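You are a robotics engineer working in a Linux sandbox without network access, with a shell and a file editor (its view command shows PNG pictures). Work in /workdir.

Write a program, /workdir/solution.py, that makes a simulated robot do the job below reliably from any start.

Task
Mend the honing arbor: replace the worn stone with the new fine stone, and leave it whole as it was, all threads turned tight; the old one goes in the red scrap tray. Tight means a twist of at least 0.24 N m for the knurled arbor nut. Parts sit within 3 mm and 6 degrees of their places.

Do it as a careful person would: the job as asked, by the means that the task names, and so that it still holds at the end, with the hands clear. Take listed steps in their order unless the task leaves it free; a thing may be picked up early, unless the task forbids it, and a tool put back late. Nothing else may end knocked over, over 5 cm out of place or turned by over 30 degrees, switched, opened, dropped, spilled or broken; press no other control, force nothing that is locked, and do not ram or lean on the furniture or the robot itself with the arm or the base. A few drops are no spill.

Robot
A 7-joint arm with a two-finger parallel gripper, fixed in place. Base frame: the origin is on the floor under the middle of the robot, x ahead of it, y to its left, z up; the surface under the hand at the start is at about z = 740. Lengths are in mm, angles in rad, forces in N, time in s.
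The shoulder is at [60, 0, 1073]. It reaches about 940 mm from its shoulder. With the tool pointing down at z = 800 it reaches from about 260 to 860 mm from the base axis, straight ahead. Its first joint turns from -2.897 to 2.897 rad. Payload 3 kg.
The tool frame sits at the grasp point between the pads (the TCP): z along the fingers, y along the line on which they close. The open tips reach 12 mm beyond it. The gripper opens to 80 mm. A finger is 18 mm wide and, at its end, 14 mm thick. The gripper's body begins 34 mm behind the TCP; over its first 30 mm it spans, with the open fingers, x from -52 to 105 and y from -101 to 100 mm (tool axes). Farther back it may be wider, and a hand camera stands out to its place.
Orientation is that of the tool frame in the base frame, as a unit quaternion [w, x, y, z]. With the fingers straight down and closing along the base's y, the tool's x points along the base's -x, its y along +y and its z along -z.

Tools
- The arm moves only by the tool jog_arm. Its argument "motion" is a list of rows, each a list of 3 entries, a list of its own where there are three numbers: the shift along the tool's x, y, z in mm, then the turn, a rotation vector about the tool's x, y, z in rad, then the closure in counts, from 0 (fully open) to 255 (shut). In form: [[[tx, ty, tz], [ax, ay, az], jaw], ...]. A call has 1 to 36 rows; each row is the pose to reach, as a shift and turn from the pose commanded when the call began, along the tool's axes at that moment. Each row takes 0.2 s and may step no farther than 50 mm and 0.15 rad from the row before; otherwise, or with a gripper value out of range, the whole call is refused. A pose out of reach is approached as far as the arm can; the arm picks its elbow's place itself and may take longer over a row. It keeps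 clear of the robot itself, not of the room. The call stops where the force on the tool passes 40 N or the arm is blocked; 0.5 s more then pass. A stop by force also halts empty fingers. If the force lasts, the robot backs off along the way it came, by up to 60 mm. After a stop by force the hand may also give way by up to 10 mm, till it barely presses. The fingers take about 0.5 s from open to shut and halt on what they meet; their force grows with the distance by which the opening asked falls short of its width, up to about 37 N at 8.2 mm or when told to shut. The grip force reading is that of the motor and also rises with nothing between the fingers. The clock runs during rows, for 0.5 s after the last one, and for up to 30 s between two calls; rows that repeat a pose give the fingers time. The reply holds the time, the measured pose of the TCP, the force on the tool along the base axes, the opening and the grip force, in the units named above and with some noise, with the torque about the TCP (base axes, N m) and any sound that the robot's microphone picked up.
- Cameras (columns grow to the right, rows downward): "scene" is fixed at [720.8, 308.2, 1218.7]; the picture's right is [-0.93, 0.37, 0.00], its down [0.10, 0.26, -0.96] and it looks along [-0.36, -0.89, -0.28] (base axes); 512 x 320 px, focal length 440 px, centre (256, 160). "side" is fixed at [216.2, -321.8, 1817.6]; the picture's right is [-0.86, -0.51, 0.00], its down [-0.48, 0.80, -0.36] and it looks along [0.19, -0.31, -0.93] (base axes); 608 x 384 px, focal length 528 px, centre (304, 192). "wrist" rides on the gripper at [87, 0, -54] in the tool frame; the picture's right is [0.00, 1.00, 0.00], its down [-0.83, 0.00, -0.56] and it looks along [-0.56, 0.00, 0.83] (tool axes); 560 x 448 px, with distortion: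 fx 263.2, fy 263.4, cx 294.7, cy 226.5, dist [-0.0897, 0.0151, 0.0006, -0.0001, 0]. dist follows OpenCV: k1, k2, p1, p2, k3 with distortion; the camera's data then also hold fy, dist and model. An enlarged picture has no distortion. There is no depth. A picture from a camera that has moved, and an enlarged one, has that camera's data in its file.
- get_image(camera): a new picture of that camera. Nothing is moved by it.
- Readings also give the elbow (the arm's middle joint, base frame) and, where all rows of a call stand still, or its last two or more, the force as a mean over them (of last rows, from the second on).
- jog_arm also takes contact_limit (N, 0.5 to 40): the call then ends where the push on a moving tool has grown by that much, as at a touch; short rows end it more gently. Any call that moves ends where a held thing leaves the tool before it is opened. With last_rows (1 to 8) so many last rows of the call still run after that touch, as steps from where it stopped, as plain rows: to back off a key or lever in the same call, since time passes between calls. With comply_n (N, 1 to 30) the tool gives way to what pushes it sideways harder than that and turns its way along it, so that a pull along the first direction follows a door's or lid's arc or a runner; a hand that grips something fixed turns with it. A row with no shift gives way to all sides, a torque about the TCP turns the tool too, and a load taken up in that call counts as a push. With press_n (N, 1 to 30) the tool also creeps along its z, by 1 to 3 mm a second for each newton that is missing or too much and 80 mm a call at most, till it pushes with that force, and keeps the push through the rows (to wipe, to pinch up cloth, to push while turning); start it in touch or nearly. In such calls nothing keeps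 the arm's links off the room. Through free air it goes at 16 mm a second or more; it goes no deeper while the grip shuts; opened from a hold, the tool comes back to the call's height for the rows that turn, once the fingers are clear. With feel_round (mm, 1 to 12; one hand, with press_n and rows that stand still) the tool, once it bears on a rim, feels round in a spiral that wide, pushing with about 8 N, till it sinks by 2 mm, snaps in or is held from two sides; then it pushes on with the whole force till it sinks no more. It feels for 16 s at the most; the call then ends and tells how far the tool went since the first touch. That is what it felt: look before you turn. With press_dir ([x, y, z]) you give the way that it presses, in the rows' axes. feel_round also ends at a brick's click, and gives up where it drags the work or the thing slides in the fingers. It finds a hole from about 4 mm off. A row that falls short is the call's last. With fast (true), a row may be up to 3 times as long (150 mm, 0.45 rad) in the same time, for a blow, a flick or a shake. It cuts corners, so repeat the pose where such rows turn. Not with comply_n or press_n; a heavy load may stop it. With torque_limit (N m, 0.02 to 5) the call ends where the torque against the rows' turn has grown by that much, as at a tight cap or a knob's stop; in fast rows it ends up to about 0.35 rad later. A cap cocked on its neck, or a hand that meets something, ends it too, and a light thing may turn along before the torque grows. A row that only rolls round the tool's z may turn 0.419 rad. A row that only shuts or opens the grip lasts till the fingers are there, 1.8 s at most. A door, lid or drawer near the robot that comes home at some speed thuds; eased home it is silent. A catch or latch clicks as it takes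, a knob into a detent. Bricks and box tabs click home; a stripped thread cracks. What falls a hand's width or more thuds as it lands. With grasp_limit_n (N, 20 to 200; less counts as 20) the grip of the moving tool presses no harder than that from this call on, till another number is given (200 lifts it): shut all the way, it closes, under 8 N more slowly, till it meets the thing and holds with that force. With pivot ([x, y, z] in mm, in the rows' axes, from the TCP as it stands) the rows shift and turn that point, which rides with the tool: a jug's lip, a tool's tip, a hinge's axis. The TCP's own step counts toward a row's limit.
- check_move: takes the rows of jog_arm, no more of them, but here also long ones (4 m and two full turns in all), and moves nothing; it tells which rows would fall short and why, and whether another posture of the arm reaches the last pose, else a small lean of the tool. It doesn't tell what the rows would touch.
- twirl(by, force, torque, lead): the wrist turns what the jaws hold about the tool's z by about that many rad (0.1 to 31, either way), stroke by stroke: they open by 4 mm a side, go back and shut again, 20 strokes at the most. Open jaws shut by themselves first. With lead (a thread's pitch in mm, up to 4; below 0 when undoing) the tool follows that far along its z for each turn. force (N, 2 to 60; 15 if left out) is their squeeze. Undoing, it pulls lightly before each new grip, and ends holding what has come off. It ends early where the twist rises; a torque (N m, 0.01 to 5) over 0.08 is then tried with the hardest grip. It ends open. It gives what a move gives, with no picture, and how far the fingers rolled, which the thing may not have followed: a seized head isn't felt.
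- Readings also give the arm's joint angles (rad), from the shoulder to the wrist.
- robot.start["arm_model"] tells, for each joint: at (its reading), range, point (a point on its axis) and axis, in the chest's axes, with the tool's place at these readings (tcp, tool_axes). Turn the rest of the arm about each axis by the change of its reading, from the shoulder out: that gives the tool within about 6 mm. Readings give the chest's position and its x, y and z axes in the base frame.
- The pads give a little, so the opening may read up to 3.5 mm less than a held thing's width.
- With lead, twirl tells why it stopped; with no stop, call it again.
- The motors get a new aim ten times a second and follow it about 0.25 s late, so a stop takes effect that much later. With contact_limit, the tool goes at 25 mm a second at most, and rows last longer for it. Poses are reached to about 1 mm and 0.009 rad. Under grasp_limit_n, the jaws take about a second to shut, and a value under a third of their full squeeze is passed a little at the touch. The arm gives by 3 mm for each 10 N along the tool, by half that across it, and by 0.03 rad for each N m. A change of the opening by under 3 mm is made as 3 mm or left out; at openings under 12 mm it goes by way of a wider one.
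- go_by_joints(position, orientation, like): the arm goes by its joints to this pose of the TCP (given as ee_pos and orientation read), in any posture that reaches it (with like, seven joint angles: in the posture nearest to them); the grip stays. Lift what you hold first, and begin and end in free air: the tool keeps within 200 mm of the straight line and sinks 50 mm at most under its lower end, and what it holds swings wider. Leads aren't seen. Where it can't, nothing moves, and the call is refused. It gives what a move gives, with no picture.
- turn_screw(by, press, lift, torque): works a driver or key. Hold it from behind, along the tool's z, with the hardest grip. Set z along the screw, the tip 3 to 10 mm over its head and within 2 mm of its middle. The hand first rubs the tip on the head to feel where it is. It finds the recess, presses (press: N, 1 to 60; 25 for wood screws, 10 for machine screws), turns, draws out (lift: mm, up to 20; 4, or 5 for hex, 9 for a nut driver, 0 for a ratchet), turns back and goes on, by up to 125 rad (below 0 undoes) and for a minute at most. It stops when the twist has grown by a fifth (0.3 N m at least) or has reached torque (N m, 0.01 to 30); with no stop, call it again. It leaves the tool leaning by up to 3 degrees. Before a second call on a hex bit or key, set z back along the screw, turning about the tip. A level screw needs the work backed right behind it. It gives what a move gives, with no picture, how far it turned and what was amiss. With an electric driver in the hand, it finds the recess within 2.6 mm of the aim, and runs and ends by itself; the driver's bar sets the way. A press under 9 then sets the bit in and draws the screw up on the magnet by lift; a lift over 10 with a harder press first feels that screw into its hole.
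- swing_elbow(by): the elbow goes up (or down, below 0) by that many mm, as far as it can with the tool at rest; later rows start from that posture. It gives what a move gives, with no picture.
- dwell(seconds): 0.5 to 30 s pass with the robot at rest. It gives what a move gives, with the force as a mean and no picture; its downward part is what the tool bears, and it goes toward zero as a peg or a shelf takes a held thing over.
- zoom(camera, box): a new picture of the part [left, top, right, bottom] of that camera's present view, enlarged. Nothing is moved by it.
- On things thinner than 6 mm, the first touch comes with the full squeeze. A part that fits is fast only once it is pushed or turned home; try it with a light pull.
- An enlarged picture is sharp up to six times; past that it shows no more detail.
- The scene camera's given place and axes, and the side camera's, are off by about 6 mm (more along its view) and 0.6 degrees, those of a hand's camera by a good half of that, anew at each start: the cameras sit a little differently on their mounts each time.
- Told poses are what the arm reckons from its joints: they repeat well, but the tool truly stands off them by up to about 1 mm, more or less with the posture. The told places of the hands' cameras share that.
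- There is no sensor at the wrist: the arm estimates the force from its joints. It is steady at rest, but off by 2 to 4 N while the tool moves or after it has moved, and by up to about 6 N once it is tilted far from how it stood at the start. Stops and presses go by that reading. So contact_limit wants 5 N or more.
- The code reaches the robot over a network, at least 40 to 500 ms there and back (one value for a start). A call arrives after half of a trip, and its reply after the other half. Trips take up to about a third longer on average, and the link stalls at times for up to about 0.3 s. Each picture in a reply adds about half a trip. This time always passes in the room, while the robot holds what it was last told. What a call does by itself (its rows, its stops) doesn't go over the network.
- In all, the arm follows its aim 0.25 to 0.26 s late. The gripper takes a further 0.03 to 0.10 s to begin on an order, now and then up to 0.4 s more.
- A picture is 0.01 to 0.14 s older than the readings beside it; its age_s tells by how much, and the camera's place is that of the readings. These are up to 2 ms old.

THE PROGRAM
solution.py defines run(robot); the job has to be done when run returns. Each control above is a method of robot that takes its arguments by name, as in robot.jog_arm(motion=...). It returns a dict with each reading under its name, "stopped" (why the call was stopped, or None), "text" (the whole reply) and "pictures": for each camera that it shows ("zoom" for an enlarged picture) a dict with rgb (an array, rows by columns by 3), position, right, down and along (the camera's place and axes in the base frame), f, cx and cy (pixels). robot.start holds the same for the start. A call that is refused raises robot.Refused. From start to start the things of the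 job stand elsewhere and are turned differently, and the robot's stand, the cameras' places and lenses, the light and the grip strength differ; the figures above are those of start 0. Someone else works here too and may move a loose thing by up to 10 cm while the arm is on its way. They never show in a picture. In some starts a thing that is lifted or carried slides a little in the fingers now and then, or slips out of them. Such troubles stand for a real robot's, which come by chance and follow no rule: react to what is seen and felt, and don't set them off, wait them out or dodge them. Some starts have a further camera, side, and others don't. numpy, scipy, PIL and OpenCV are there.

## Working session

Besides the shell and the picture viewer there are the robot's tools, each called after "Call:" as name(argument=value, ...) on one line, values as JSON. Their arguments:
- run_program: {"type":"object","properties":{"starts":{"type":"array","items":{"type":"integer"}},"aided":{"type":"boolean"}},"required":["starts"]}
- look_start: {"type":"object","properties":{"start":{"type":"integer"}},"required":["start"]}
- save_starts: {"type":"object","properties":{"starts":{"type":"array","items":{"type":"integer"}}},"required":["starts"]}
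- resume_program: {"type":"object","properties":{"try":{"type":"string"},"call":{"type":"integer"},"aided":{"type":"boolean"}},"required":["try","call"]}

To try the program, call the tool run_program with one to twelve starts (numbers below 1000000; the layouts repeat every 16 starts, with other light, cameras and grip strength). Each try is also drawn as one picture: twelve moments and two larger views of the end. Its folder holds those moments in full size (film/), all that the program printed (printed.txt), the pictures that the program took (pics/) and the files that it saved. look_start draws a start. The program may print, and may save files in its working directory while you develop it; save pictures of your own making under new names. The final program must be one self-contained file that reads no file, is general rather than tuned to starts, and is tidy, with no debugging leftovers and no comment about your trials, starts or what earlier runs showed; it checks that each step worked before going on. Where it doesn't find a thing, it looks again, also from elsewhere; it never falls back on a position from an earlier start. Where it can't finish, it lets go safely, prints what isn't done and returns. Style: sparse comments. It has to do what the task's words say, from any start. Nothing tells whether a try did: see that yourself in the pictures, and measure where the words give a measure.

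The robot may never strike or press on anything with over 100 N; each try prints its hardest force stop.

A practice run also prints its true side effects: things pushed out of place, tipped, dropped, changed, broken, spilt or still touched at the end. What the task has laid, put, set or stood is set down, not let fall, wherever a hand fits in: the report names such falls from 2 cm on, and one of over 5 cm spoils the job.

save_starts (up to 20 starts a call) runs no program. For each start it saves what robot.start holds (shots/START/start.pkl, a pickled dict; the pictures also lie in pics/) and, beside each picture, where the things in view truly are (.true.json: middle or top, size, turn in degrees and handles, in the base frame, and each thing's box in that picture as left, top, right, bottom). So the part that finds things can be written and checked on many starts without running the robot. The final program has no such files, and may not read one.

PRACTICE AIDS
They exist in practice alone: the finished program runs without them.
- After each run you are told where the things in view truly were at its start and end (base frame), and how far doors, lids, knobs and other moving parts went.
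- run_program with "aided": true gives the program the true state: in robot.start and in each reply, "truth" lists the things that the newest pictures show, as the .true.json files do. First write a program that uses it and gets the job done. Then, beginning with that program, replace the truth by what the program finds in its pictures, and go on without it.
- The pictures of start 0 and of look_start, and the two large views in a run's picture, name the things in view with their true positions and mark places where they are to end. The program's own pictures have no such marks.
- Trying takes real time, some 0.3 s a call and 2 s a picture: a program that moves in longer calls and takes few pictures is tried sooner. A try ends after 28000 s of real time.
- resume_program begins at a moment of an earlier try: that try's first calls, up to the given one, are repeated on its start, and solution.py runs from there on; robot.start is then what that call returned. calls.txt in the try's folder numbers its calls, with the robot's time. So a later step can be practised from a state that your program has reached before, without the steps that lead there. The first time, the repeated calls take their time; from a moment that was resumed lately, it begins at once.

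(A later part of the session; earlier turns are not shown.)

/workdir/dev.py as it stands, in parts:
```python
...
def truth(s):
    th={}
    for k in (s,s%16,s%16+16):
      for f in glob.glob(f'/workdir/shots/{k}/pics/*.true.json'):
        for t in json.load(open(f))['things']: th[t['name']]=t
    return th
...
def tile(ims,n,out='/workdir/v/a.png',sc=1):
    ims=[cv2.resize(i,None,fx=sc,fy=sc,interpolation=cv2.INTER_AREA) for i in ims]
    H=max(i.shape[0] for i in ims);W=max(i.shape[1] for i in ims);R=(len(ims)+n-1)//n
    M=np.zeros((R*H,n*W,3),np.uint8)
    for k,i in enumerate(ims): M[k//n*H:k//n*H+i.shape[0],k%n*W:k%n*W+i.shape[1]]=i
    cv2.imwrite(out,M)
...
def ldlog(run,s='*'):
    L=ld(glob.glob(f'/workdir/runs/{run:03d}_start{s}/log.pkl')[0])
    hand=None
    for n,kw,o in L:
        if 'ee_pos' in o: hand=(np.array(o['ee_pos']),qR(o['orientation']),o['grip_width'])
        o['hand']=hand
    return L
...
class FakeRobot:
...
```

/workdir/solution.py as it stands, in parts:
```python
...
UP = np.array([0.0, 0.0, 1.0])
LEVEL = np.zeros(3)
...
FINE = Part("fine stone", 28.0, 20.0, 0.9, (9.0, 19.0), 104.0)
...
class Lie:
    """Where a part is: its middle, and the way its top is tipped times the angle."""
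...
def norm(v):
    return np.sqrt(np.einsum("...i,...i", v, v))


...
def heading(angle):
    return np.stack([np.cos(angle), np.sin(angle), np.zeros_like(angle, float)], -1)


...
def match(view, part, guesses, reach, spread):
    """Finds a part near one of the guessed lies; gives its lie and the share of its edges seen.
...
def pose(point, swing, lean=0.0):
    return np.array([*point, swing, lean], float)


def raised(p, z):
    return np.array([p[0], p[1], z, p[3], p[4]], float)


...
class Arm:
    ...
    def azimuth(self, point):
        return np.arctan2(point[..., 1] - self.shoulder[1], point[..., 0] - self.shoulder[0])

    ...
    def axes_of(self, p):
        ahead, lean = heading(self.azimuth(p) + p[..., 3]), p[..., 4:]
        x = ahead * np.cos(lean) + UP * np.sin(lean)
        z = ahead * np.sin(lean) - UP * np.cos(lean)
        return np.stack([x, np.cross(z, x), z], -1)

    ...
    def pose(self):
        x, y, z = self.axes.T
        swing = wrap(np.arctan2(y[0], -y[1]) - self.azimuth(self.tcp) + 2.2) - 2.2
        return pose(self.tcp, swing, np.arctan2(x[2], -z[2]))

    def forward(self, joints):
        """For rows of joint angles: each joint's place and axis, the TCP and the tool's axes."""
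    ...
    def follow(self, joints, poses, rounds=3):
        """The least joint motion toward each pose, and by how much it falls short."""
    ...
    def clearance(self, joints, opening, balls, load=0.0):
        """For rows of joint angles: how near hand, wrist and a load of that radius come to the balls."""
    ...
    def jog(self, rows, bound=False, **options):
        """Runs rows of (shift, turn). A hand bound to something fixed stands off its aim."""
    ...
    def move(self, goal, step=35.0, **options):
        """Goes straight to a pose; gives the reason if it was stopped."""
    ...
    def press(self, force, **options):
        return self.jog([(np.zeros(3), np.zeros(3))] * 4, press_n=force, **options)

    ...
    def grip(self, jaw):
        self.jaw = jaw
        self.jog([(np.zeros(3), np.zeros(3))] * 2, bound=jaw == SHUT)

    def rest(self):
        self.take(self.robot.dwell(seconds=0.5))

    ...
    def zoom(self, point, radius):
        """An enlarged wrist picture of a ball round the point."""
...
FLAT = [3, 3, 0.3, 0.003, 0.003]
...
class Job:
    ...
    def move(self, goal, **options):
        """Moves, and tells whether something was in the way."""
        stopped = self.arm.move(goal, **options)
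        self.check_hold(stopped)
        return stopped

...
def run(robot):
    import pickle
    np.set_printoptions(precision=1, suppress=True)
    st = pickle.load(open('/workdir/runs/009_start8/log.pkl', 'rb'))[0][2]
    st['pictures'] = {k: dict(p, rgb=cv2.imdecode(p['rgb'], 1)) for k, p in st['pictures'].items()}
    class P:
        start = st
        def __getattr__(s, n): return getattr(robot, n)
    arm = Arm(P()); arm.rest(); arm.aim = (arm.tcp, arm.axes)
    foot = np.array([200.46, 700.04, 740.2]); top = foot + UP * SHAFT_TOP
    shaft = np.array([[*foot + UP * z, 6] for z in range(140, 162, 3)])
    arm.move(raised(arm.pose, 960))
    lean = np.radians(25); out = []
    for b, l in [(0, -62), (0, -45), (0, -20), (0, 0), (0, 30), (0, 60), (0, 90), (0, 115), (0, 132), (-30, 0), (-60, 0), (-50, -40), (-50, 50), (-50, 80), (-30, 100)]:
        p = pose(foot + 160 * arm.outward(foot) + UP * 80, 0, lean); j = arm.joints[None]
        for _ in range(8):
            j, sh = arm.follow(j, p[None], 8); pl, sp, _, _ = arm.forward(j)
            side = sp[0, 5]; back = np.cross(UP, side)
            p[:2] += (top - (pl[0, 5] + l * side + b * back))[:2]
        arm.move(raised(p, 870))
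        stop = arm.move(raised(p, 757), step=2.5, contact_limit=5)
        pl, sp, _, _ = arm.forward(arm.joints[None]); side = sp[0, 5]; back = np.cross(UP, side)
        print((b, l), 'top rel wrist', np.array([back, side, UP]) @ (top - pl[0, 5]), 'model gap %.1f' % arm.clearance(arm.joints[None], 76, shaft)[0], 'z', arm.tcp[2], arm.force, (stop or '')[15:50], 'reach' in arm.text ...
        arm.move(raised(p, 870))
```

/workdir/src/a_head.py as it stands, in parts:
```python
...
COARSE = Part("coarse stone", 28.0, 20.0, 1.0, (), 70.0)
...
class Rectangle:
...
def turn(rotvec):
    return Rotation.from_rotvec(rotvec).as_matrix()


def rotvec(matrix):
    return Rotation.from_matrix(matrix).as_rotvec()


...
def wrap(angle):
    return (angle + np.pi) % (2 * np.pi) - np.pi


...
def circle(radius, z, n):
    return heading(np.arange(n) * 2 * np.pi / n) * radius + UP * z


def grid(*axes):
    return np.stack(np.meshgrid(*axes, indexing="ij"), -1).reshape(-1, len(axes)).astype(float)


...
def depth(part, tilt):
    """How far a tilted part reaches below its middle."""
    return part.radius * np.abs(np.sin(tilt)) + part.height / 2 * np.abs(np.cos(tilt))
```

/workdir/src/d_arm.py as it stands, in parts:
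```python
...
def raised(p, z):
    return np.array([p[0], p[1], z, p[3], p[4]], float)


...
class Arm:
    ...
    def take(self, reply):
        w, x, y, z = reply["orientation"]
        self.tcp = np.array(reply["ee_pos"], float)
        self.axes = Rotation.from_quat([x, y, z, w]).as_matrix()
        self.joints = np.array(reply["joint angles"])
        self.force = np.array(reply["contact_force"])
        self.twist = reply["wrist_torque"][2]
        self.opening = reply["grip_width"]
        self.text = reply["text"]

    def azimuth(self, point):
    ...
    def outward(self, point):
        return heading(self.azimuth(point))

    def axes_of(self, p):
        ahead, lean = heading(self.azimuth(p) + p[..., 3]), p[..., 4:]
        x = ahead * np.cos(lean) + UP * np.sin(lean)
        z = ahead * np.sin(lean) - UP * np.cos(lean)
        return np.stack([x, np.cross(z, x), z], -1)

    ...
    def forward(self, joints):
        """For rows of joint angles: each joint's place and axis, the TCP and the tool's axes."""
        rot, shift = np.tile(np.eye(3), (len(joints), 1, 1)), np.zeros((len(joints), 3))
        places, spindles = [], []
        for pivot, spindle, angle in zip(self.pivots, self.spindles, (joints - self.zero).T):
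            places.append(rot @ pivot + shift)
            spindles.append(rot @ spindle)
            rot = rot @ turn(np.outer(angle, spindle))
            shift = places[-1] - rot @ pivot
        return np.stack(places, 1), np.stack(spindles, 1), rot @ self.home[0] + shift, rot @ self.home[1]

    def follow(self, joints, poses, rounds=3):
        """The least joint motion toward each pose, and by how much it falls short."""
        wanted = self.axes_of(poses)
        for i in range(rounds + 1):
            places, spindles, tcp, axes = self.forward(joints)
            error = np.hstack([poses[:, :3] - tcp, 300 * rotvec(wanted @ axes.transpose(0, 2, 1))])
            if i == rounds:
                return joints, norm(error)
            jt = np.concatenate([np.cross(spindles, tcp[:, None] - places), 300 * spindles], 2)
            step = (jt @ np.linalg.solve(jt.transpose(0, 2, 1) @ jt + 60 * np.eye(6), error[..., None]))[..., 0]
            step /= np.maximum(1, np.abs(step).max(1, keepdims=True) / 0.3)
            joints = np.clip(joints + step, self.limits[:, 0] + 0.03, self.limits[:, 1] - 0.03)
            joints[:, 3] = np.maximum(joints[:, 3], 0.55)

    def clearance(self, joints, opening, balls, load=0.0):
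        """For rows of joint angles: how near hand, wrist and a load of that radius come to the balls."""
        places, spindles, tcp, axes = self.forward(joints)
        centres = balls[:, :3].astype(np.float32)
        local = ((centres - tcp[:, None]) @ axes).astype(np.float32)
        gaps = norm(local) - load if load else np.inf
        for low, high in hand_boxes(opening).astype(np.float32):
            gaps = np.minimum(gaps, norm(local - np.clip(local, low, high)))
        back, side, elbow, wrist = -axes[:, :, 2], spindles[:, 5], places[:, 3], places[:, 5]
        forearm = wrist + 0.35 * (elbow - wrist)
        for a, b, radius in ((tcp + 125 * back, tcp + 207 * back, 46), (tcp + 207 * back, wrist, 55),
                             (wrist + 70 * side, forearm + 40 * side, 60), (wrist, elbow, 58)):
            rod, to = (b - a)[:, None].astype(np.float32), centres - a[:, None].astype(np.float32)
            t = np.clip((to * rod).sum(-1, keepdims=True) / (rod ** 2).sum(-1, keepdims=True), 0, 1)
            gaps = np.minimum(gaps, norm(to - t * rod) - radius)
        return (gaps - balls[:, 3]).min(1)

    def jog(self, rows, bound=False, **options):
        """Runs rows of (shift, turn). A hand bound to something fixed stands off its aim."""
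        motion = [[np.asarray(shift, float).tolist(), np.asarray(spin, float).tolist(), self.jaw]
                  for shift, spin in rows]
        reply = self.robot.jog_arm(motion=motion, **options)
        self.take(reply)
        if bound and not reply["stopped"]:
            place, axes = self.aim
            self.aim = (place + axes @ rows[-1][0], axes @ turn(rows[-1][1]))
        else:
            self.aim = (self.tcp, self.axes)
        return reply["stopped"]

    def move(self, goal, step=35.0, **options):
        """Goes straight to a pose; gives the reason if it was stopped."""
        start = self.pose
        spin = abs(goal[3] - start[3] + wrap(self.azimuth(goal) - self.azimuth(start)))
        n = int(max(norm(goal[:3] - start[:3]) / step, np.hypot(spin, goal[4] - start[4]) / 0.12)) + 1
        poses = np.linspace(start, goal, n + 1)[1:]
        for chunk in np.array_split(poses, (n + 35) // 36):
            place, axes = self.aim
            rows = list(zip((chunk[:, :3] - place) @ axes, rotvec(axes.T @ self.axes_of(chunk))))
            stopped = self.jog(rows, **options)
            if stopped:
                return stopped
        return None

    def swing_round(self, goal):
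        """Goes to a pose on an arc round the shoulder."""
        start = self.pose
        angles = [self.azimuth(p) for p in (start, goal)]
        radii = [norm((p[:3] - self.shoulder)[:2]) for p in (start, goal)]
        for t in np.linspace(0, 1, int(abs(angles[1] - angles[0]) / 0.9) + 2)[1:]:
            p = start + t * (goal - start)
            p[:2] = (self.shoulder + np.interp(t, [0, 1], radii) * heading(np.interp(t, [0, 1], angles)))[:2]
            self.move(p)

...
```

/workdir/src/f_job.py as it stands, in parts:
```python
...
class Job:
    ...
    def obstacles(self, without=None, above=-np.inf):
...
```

Call:
resume_program(try="009_start8", call=199)

```text
start 8: the program crashed; ended at 364 s after 17 calls; force stops 0; side effects: none; picture: runs/010_start8/film.png
truly, at the start (base frame, mm): wheel flange middle [200.0, 700.0, 805.0], turned 0.0 degrees; coarse stone middle [200.0, 700.0, 820.0], turned 0.0 degrees; fine stone middle [264.0, 544.0, 750.0], turned -118.0 degrees; wheel flange middle [200.0, 700.0, 869.0], turned 0.0 degrees; clamping sleeve middle [200.0, 700.0, 883.0], turned 0.0 degrees; knurled arbor nut middle [200.0, 700.0, 900.0], turned 0.0 degrees; worn stone middle [200.0, 700.0, 854.0], turned 0.0 degrees; red scrap tray inside top [-5.0, 775.0, 744.0], turned 0.0 degrees
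truly, at the end (base frame, mm): coarse stone middle [201.0, 700.0, 820.0], turned 0.0 degrees; brass spacer ring middle [201.0, 700.0, 837.0], turned 0.0 degrees; fine stone middle [264.0, 544.0, 750.0], turned -118.0 degrees; wheel flange middle [525.0, 550.0, 745.0], turned -29.0 degrees; clamping sleeve middle [376.0, 651.0, 749.0], turned -14.0 degrees; knurled arbor nut middle [100.0, 551.0, 748.0], turned 169.0 degrees; worn stone middle [-3.0, 777.0, 754.0], turned 17.0 degrees; red scrap tray inside top [-5.0, 775.0, 744.0], turned 0.0 degrees; leaflet middle [259.0, 1009.0, 873.0], turned -10.0 degrees; scrap tray middle [-5.0, 775.0, 755.0], turned 0.0 degrees
(0, -62) top rel wrist [ -1.7 -64.1  -3.8] model gap 1.7 z 757.0 [ 0.1 -1.7  0.1]  False
(0, -45) top rel wrist [  0.5 -43.6 -36. ] model gap -0.5 z 792.5 [-1.5 -1.4  0.9] 13: the arm was blocked (hand on so False
(0, -20) top rel wrist [ -1.7 -19.6 -46. ] model gap -7.9 z 807.0 [-1.8 -2.5  1.5] 11: the arm was blocked (hand on so False
Traceback (most recent call last):
  File "solution.py", line 1279, in run
    stop = arm.move(raised(p, 757), step=2.5, contact_limit=5)
  File "solution.py", line 610, in move
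    stopped = self.jog(rows, **options)
  File "solution.py", line 592, in jog
    reply = self.robot.jog_arm(motion=motion, **options)
Refused: row 1 steps farther than a row can; nothing moved
```

```bash
cd /workdir && python3 - <<'E'
s=open('solution.py').read()
a=s.index("        arm.move(raised(p, 870))\n        stop")
s=s[:a]+'''        arm.move(raised(p, 870)); arm.move(raised(p, 870))
        j = arm.joints[None]
        for z in range(870, 756, -1):
            j, _ = arm.follow(j, raised(p, z)[None], 2)
            if arm.clearance(j, 76, shaft)[0] < 5: break
        arm.move(raised(p, z)); arm.rest(); z0 = arm.forward(arm.joints[None])[0][0, 5]; n = 0; lag = np.zeros(3)
        while arm.tcp[2] > 758:
            arm.jog([(-2 * UP @ arm.axes, np.zeros(3))]); n += 1
            lag = arm.forward(arm.joints[None])[0][0, 5] - (z0 - 2 * n * UP)
            if lag[2] > 1.5 or norm(lag) > 2.2: break
        pl, sp, _, _ = arm.forward(arm.joints[None]); side = sp[0, 5]; back = np.cross(UP, side)
        print((b, l), 'top rel wrist', np.array([back, side, UP]) @ (top - pl[0, 5]), 'model gap %.1f' % arm.clearance(arm.joints[None], 76, shaft)[0], 'z', arm.tcp[2], lag, 'elbow', np.array([back, side, UP]) @ (pl[0, 3] - pl[0, 5]))
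        arm.move(raised(p, 870))
'''
s=s.replace("[(0, -62), (0, -45), (0, -20),","[(0, -54), (0, -45), (0, -20),")
open('solution.py','w').write(s)
E
```

```text
(no output)
```

Call:
resume_program(try="009_start8", call=199)

```text
start 8: the program ran to its end; ended at 517 s after 183 calls; force stops 0; side effects: none; picture: runs/011_start8/film.png
truly, at the start (base frame, mm): wheel flange middle [200.0, 700.0, 805.0], turned 0.0 degrees; coarse stone middle [200.0, 700.0, 820.0], turned 0.0 degrees; fine stone middle [264.0, 544.0, 750.0], turned -118.0 degrees; wheel flange middle [200.0, 700.0, 869.0], turned 0.0 degrees; clamping sleeve middle [200.0, 700.0, 883.0], turned 0.0 degrees; knurled arbor nut middle [200.0, 700.0, 900.0], turned 0.0 degrees; worn stone middle [200.0, 700.0, 854.0], turned 0.0 degrees; red scrap tray inside top [-5.0, 775.0, 744.0], turned 0.0 degrees
truly, at the end (base frame, mm): coarse stone middle [201.0, 700.0, 820.0], turned 0.0 degrees; brass spacer ring middle [201.0, 700.0, 837.0], turned 0.0 degrees; fine stone middle [264.0, 544.0, 750.0], turned -118.0 degrees; wheel flange middle [525.0, 550.0, 745.0], turned -29.0 degrees; clamping sleeve middle [376.0, 651.0, 749.0], turned -14.0 degrees; knurled arbor nut middle [100.0, 551.0, 748.0], turned 169.0 degrees; worn stone middle [-3.0, 777.0, 754.0], turned 17.0 degrees; red scrap tray inside top [-5.0, 775.0, 744.0], turned 0.0 degrees; leaflet middle [259.0, 1009.0, 873.0], turned -10.0 degrees; scrap tray middle [-5.0, 775.0, 755.0], turned 0.0 degrees; safety goggles middle [650.0, 1055.0, 777.0], turned 15.0 degrees
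(0, -54) top rel wrist [ -0.6 -53.  -26.3] model gap 0.6 z 780.8 [-1.9  1.1 -0.8] elbow [362.6  59.9 125. ]
(0, -45) top rel wrist [  0.2 -43.  -35.3] model gap -1.7 z 791.5 [-1.   0.7  2.2] elbow [368.1  58.2 110.6]
(0, -20) top rel wrist [ -1.3 -18.  -46.4] model gap -7.9 z 804.0 [-1.7  0.3  3.5] elbow [379.6  54.3  77.1]
(0, 0) top rel wrist [   5.9  -14.  -105.3] model gap 48.8 z 859.8 [-0.1 -0.5  2. ] elbow [386.8  50.4  35.2]
(0, 30) top rel wrist [  3.4 -16.9 -84.4] model gap 28.4 z 839.5 [-1.7 -1.7  0.2] elbow [387.1  41.3  45.7]
(0, 60) top rel wrist [  1.4 -21.5 -77.4] model gap 22.2 z 832.4 [-2.1 -0.8 -0.4] elbow [389.7  25.8  39.2]
(0, 90) top rel wrist [ -0.8 -23.3 -63.2] model gap 9.0 z 819.3 [-3.8 -0.9 -1.1] elbow [388.4  13.3  55.8]
(0, 115) top rel wrist [ -2.6 -18.5 -55.4] model gap -0.1 z 812.4 [ 1.2 -1.9 -0.6] elbow [385.8  13.2  71.8]
(0, 132) top rel wrist [ -4.  -19.3 -47.6] model gap -7.4 z 805.0 [-2.4 -1.   1.1] elbow [387.    6.5  66.4]
(-30, 0) top rel wrist [-28.6  -2.8 -41. ] model gap -9.3 z 799.2 [0.6 1.5 3.4] elbow [360.2   0.8 156.4]
(-60, 0) top rel wrist [-58.8  -1.1 -34. ] model gap -1.0 z 789.1 [-0.1  1.1  2. ] elbow [336.3   2.4 202.8]
(-50, -40) top rel wrist [-49.1 -38.1 -28.2] model gap 3.3 z 784.0 [0.1 0.4 2.4] elbow [340.9   5.4 194.8]
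(-50, 50) top rel wrist [-63.7  50.1  -8.6] model gap 2.0 z 767.4 [ -2.9 -11.    5.6] elbow [328.3   3.7 215.4]
(-50, 80) top rel wrist [-49.4  80.6 -24.8] model gap -7.3 z 781.9 [0.4 0.4 1.9] elbow [340.6   5.4 195.4]
(-30, 100) top rel wrist [-30.2 102.1 -45. ] model gap 0.3 z 802.4 [1.4 0.3 2.8] elbow [356.1   5.4 165.5]
```

```bash
cd /workdir && python3 - <<'E'
s=open('solution.py').read()
a=s.index("    lean = np.radians(25); out = []")
s=s[:a]+'''    S = pickle.load(open('/workdir/runs/009_start8/state.pkl', 'rb')); arm.mount = S['mount']; arm.wood_tone = S['tone']
    def true():
        return [(np.array(t['centre']), t['tilt']) for t in robot.get_image(camera='wrist')['truth'] if t['name'] == 'fine stone'][0]
    arm.move(pose([264, 544, 960], -2.0, 0.3)); arm.grip(0)
    arm.move(pose([264, 544, 800], -2.0, 0.3)); robot.dwell(seconds=3)
    for lean, off, way in ((10, 18, 1), (35, 18, -1), (35, 0, 1), (20, 0, -1), (10, 0, 1), (45, 0, -1)):
        c, _ = true(); lean = np.radians(lean)
        p = pose(c, -2.0, lean); ax = arm.axes_of(p); ahead = heading(arm.azimuth(p) + p[3])
        def at(c):
            p = pose(c, -2.0, lean)
            for _ in range(4): p[:3] = c + UP * 10 - off * ahead - arm.axes_of(p) @ [-9, 47, 12]
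            return p
        p = at(c); arm.move(raised(p, p[2] + 30))
        lie, f = match(arm.zoom(c, 60), FINE, [Lie(c, LEVEL)], 10 * np.eye(3)[:2], FLAT)
        p = at(lie.centre); arm.move(raised(p, p[2] + 5)); arm.move(raised(p, p[2] + 5))
        arm.move(raised(p, p[2] - 7), step=1, contact_limit=5); z = arm.tcp[2] - p[2]
        arm.press(3); arm.zoom(c, 50)
        print(np.degrees(lean).round(), off, 'seen', lie.centre - c, f.round(2), 'sank %.1f %.1f' % (z, arm.tcp[2] - p[2]), arm.force)
        t0 = arm.tcp; d = way * 40 * (ahead * 0.8 + 0.6 * np.cross(UP, ahead))
        arm.jog([(d * k / 8 @ arm.axes, np.zeros(3)) for k in range(1, 9)], press_n=3, press_dir=(-UP @ arm.axes).tolist())
        print('   hand', arm.tcp - t0, arm.force)
        arm.move(raised(arm.pose, p[2] + 40)); print('   stone', true()[0] - c)
'''
s=s.replace("arm.press(3); arm.zoom","arm.press(3, press_dir=(-UP @ arm.axes).tolist()); arm.zoom")
open('solution.py','w').write(s)
E
```

```text
(no output)
```

Call:
resume_program(try="009_start8", call=199, aided=true)

```text
start 8: the program ran to its end; ended at 425 s after 84 calls; force stops 0; side effects: none; picture: runs/012_start8/film.png
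truly, at the start (base frame, mm): wheel flange middle [200.0, 700.0, 805.0], turned 0.0 degrees; coarse stone middle [200.0, 700.0, 820.0], turned 0.0 degrees; fine stone middle [264.0, 544.0, 750.0], turned -118.0 degrees; wheel flange middle [200.0, 700.0, 869.0], turned 0.0 degrees; clamping sleeve middle [200.0, 700.0, 883.0], turned 0.0 degrees; knurled arbor nut middle [200.0, 700.0, 900.0], turned 0.0 degrees; worn stone middle [200.0, 700.0, 854.0], turned 0.0 degrees; red scrap tray inside top [-5.0, 775.0, 744.0], turned 0.0 degrees
truly, at the end (base frame, mm): coarse stone middle [201.0, 700.0, 820.0], turned 0.0 degrees; brass spacer ring middle [201.0, 700.0, 837.0], turned 0.0 degrees; fine stone middle [222.0, 463.0, 750.0], turned -130.0 degrees; wheel flange middle [525.0, 550.0, 745.0], turned -29.0 degrees; clamping sleeve middle [376.0, 651.0, 749.0], turned -14.0 degrees; knurled arbor nut middle [100.0, 551.0, 748.0], turned 169.0 degrees; scrap tray middle [-5.0, 775.0, 755.0], turned 0.0 degrees
10.0 18 seen [-0.4 -0.1 -0.3] 0.72 sank 0.6 0.4 [ 1.4 -3.   2.5]
   hand [39.7 -8.6  0.3] [-0.3 -2.7  2.4]
   stone [4. 0. 0.]
35.0 18 seen [-0.2 -0.3 -0.1] 0.62 sank 0.4 0.8 [ 2.  -3.5  1.5]
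   hand [-39.    7.2  -0.7] [ 2.  -1.5  3.8]
   stone [-3.  1.  0.]
35.0 0 seen [ 0.7 -0.5 -0.2] 0.58 sank -3.7 -2.6 [ 2.  -3.   1.7]
   hand [39.3 -8.5  3. ] [ 2.7 -3.2  1.7]
   stone [22. -4.  0.]
20.0 0 seen [ 0.4  0.3 -0.4] 0.67 sank -1.3 -1.2 [ 1.5 -2.2  3. ]
   hand [-39.6   9.6   0.8] [ 3.1 -4.2  3.7]
   stone [-36.   6.   0.]
10.0 0 seen [ 0.  -0.1 -0.3] 0.7 sank -0.5 -0.8 [ 2.1 -2.   3.4]
   hand [39.6 -7.3  1.1] [ 0.4 -3.3  2.3]
   stone [11. -1.  0.]
45.0 0 seen [ 0.  -0.3 -0.2] 0.6 sank -4.6 -4.6 [ 4.1 -5.2  2.9]
   hand [-38.6   7.9   4.1] [ 4.5 -5.3  2.9]
   stone [-35.   4.   0.]
```

```bash
cd /workdir && cat > src/e_plan.py <<'E'
# ---------------------------------------------------------------- planning

SWINGS = np.radians(np.arange(30, -286, -15))
LEANS = np.radians([-24, -16, -9, -4, 0, 4, 9, 16, 23, 30, 36, 42, 45])
CARRY = 212.0
HOVER = 50.0
MARGIN = 2.0


def balls(points, radius):
    return np.column_stack([points, np.full(len(points), radius)])


def part_balls(part, lie):
    half = part.height / 2
    return balls(lie.centre + circle(part.radius - 0.7 * half, 0, 14) @ lie.axes.T, half + 2)


def gape(part):
    return 2 * part.radius + 20


def grasp_poses(arm, part, lie, swings, leans, shallow=0):
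    """Poses that put the pads on a part's wall: down to its floor, or shallow, on its upper near side."""
    floor = lie.centre[2] - depth(part, norm(lie.tip))
    tips = 9 * np.abs(np.sin(leans)) + 12 * np.cos(leans)
    points = lie.centre - 0.17 * part.radius * np.sin(leans)[:, None] * heading(arm.azimuth(lie.centre) + swings)
    points -= np.outer(shallow, 4 * arm.outward(lie.centre))
    points[:, 2] = np.maximum(floor + tips + 1.4 + shallow * (part.height - 10), lie.centre[2])
    return np.column_stack([points, swings, leans])


def poses_with(arm, offsets, points, swings, leans):
    """Poses that bring the offsets, given in the tool frame, to the points."""
    poses = np.column_stack([np.broadcast_to(points, (len(swings), 3)), swings, np.broadcast_to(leans, len(swings))])
    for _ in range(3):
        poses[:, :3] = points - (arm.axes_of(poses) @ offsets[..., None])[..., 0]
    return poses


class Planner:
    """Weighs goals for the hand, and ways to them, against obstacles given as balls."""

    def __init__(self, arm, bench, obstacles, opening, load=0.0):
        self.arm, self.bench, self.obstacles, self.opening, self.load = arm, bench, obstacles, opening, load

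    def over(self, goals):
        """The poses from which goals are reached straight down; at the arbor these lie over the shaft."""
        z = goals[..., 2]
        return raised(goals, np.where(z > self.bench + COARSE.seat, np.maximum(z, self.bench + CARRY), z + HOVER))

    def ways(self, goals):
        """Three ways to each goal: straight, over the arbor, and that with the hand upright between."""
        def high(p):
            return raised(p, np.maximum(p[:, 2], self.bench + CARRY))

        def upright(p):
            p = high(p) * [1, 1, 1, 1, 0]
            p[:, :3] -= self.arm.outward(p) * np.maximum(self.arm.reach(p) - 740, 0)[:, None]
            return p

        start = np.tile(self.arm.pose, (len(goals), 1))
        return [np.array(way) for way in ([start, goals], [start, high(start), high(goals), goals],
                                          [start, high(start), upright(start), upright(goals), high(goals), goals])]

    def trace(self, way, step):
        """The arm's postures along ways, and the most by which it falls short on each."""
        postures, worst = [np.tile(self.arm.joints, (way.shape[1], 1))], 0
        for a, b in zip(way, way[1:]):
            for poses in np.linspace(a, b, int(norm((b - a) * [1, 1, 1, 150, 200]).max() / step) + 2)[1:]:
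                joints, short = self.arm.follow(postures[-1], poses)
                postures.append(joints)
                worst = np.maximum(worst, short)
        return np.array(postures), worst

    def weigh(self, goals, near):
        """For each way and goal a cost, infinite where the hand can't come down clear of the near obstacles."""
        arm, hovers, costs = self.arm, self.over(goals), []
        near = near[norm(near[:, :2] - goals[:, :2].mean(0)) < 400]
        for way in self.ways(hovers):
            postures, worst = self.trace(way, 60)
            joints, gaps = postures[-1], np.where(worst < 3, 25.0, 0.0)
            for poses in np.linspace(hovers, goals, 3):
                joints, short = arm.follow(joints, poses, rounds=6)
                gaps[short > 0.5] = 0
                free = gaps >= MARGIN
                if free.any() and len(near):
                    gaps[free] = np.minimum(gaps[free], arm.clearance(joints[free], self.opening, near))
            slack = np.minimum(joints - arm.limits[:, 0], arm.limits[:, 1] - joints).min(1)
            strain = np.maximum(0.25 - slack, 0) + np.maximum(0.9 - joints[:, 3], 0)
            effort = 2 * np.abs(joints[:, 4]) + np.abs(goals[:, 3] - arm.pose[3]) + len(way) / 2
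            costs.append(np.where(gaps >= MARGIN, 30 * strain + effort - gaps, np.inf))
        return np.array(costs)

    def choose(self, goals, costs):
        """The cheapest goal that has a clear way: its index and the poses up to the one over it, or None."""
        ways = self.ways(self.over(goals))
        for kind, index in zip(*np.unravel_index(np.argsort(costs, None)[:90], costs.shape)):
            if np.isinf(costs[kind, index]):
                break
            postures, worst = self.trace(ways[kind][:, [index]], 15)
            gaps = self.arm.clearance(postures[:, 0], max(self.opening, self.arm.opening), self.obstacles, self.load)
            if worst[0] < 2 and gaps[-1] > 0 and gaps.min() >= min(10, gaps[0] - 1, gaps[-1] - 1):
                return index, ways[kind][1:, index]
        return None


E
python3 - <<'E'
p='/workdir/src/d_arm.py'; s=open(p).read()
s=s.replace('''    return np.array([p[0], p[1], z, p[3], p[4]], float)''','''    p = np.array(p, float)
    p[..., 2] = z
    return p''')
s=s.replace('''    def axes_of(self''','''    def reach(self, point):
        return norm(point[..., :2] - self.shoulder[:2])

    def axes_of(self''')
s=s.replace("radii = [norm((p[:3] - self.shoulder)[:2]) for p in (start, goal)]","radii = [self.reach(p) for p in (start, goal)]")
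s=s.replace("(tcp + 125 * back, tcp + 207 * back, 46), (tcp + 207 * back, wrist, 55),","(tcp + 125 * back, tcp + 207 * back, 48), (tcp + 207 * back, wrist, 57),")
s=s.replace("(wrist + 70 * side, forearm + 40 * side, 60), (wrist, elbow, 58)):","(wrist + 50 * side, wrist + 85 * side, 62), (wrist + 80 * side, forearm + 40 * side, 60),\n                             (wrist, elbow, 57)):")
old=s[s.index("    def jog(self"):s.index("    def swing_round")]
s=s.replace(old,'''    def jog(self, rows, bound=False, **options):
        """Runs rows of (shift, turn) and gives the reason if they were cut short.

        A hand that is bound to something fixed stands off its aim, which is then reckoned."""
        motion = [[np.asarray(shift, float).tolist(), np.asarray(spin, float).tolist(), self.jaw]
                  for shift, spin in rows]
        reply = self.robot.jog_arm(motion=motion, **options)
        self.take(reply)
        stopped = reply["stopped"] or ("out of reach" if "out of reach" in reply["text"] else None)
        if bound and not stopped:
            place, axes = self.aim
            self.aim = (place + axes @ rows[-1][0], axes @ turn(rows[-1][1]))
        else:
            self.aim = (self.tcp, self.axes)
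        return stopped

    def move(self, goal, step=35.0, **options):
        """Goes straight to a pose; gives the reason if it was stopped."""
        while True:
            start, (place, axes) = self.pose, self.aim
            askew = rotvec(axes @ self.axes_of(start).T)
            spin = goal[3] - start[3] + wrap(self.azimuth(goal) - self.azimuth(start))
            angle = np.hypot(spin, goal[4] - start[4]) + norm(askew)
            n = int(max(norm(goal[:3] - start[:3]) / step, angle / 0.12)) + 1
            shares = np.arange(1, min(n, 36) + 1)[:, None] / n
            poses = start + shares * (goal - start)
            turns = rotvec(axes.T @ turn((1 - shares) * askew) @ self.axes_of(poses))
            stopped = self.jog(list(zip((poses[:, :3] - place) @ axes, turns)), **options)
            if stopped or n <= 36:
                return stopped

''')
s=s.replace('''        self.text = reply["text"]\n''','')
open(p,'w').write(s)
E
cat > t12.py <<'E'
from dev import *
import time
from multiprocessing import Pool
L=ldlog(8,5); st=dict(L[0][2]); st['pictures']={k:dict(p,rgb=cv2.imdecode(p['rgb'],1)) for k,p in st['pictures'].items()}
def setup(sh):
    j=Job(FakeRobot(st)); j.foot=foot=np.array([60-sh[0],-sh[1],740.]); j.arm.take(L[9][2])
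    j.plate=Rectangle(foot+UP*13,np.eye(3)[:2],np.array([68,58.])); j.tray=Rectangle(foot+[-205,75,30],np.eye(3)[:2],np.array([73,59.]))
    return j
def code(a):
    sh,x,y=a; j=setup(sh); arm=j.arm
    if abs(x)<98 and abs(y)<88 and norm(np.maximum(np.abs([x,y])-np.array([70,60.]),0))<28: return '#'
    if abs(x+205)<103 and abs(y-75)<88: return '='
    lie=Lie(j.foot+[x,y,10],LEVEL); ob=j.obstacles(); P=Planner(arm,740,ob,76)
    s,l,h=grid(SWINGS,LEANS,[0,1]).T
    c=P.weigh(grasp_poses(arm,FINE,lie,s,l,h),ob).min(0)
    if np.isfinite(c[h==0]).any(): return '.'
    if np.isfinite(c).any(): return 's'
    s,l,h=grid(SWINGS,LEANS[np.abs(LEANS)>0.39],[-47,47]).T
    c=P.weigh(poses_with(arm,np.column_stack([-9*np.sign(l),h,12+0*h]),lie.centre+UP*6,s,l),ob).min(0)
    return 'h' if np.isfinite(c).any() else 'X' if arm.reach(lie.centre)<900 else ' '
if __name__=='__main__':
    xs=range(-120,260,15); ys=range(210,-110,-15)
    with Pool() as p:
        R=[np.array(p.map(code,[(sh,x,y) for y in ys for x in xs])).reshape(len(ys),-1) for sh in [(-107,-707),(93,-708),(-57,-757),(-100,-640)]]
    for k,y in enumerate(ys): print('%4d'%y,' | '.join(''.join(r[k]) for r in R))
    for s in (0,2,9,13,14,15):
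        th=truth(s); a=np.array(th['worn stone']['centre']); Rm=turn(UP*np.radians(th['worn stone']['yaw']))
        print(s,code((((np.array([60,0,0])-a)@Rm)[:2],*((th['fine stone']['centre']-a)@Rm)[:2])))
E
nproc; time OMP_NUM_THREADS=1 OPENBLAS_NUM_THREADS=1 python3 t12.py
```

```text
2
Still running in the background as job /tmp/bash_jobs.1000/c2155caf7a8b (pid 2674).
```

```bash
cd /workdir && kill -- -$(cat /tmp/bash_jobs.1000/c2155caf7a8b/pid); python3 - <<'E'
p='/workdir/src/d_arm.py'; s=open(p).read()
s=s.replace("            rot = rot @ turn(np.outer(angle, spindle))\n","""            skew = np.cross(np.eye(3), spindle)
            once = rot.reshape(-1, 3) @ skew
            sin, cos = np.sin(angle)[:, None, None], np.cos(angle)[:, None, None]
            rot = rot + sin * once.reshape(rot.shape) + (1 - cos) * (once @ skew).reshape(rot.shape)
""")
s=s.replace('''        wanted = self.axes_of(poses)
        for i in range(rounds + 1):
            places, spindles, tcp, axes = self.forward(joints)
            error = np.hstack([poses[:, :3] - tcp, 300 * rotvec(wanted @ axes.transpose(0, 2, 1))])
''','''        wanted = self.axes_of(poses)
        for i in range(rounds + 1):
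            places, spindles, tcp, axes = self.forward(joints)
            error = np.hstack([poses[:, :3] - tcp, 150 * np.cross(axes, wanted, axis=1).sum(2)])
''')
open(p,'w').write(s)
E
sed -i 's/xs=range(-120,260,15); ys=range(210,-110,-15)/xs=range(-100,260,25); ys=range(215,-110,-25)/; s/,(-100,-640)\]\]/]]/' t12.py; time OMP_NUM_THREADS=1 OPENBLAS_NUM_THREADS=1 timeout 560 python3 t12.py
```

```text
 215                 |                 |                
 190 hhX             |       XXhhhhhh  |                
 165 ...hXXXXX       | XXXXXXhhh...... |                
 140 s..shXXXhhhhhh  | hsXXXhss....... | XhXXX          
 115 ...shhhhss....s | .hshhhs........ | .hshXhhhssshh  
  90 ....hhh........ | .s.hhss........ | sh.hhhh.s....sh
  65 .#######....... | .#######....... | h#######.......
  40 .#######....... | .#######....... | .#######.......
  15 .#######....... | .#######....... | .#######.......
 -10 .#######....... | .#######....... | .#######.......
 -35 .#######....... | .#######....... | .#######.......
 -60 .#######....... | .#######....... | .#######.......
 -85 .#######....... | .#######....... | .#######.......
0 .
2 h
9 h
13 .
14 h
15 s
real	2m50.812s
user	5m6.596s
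sys	0m0.683s
```

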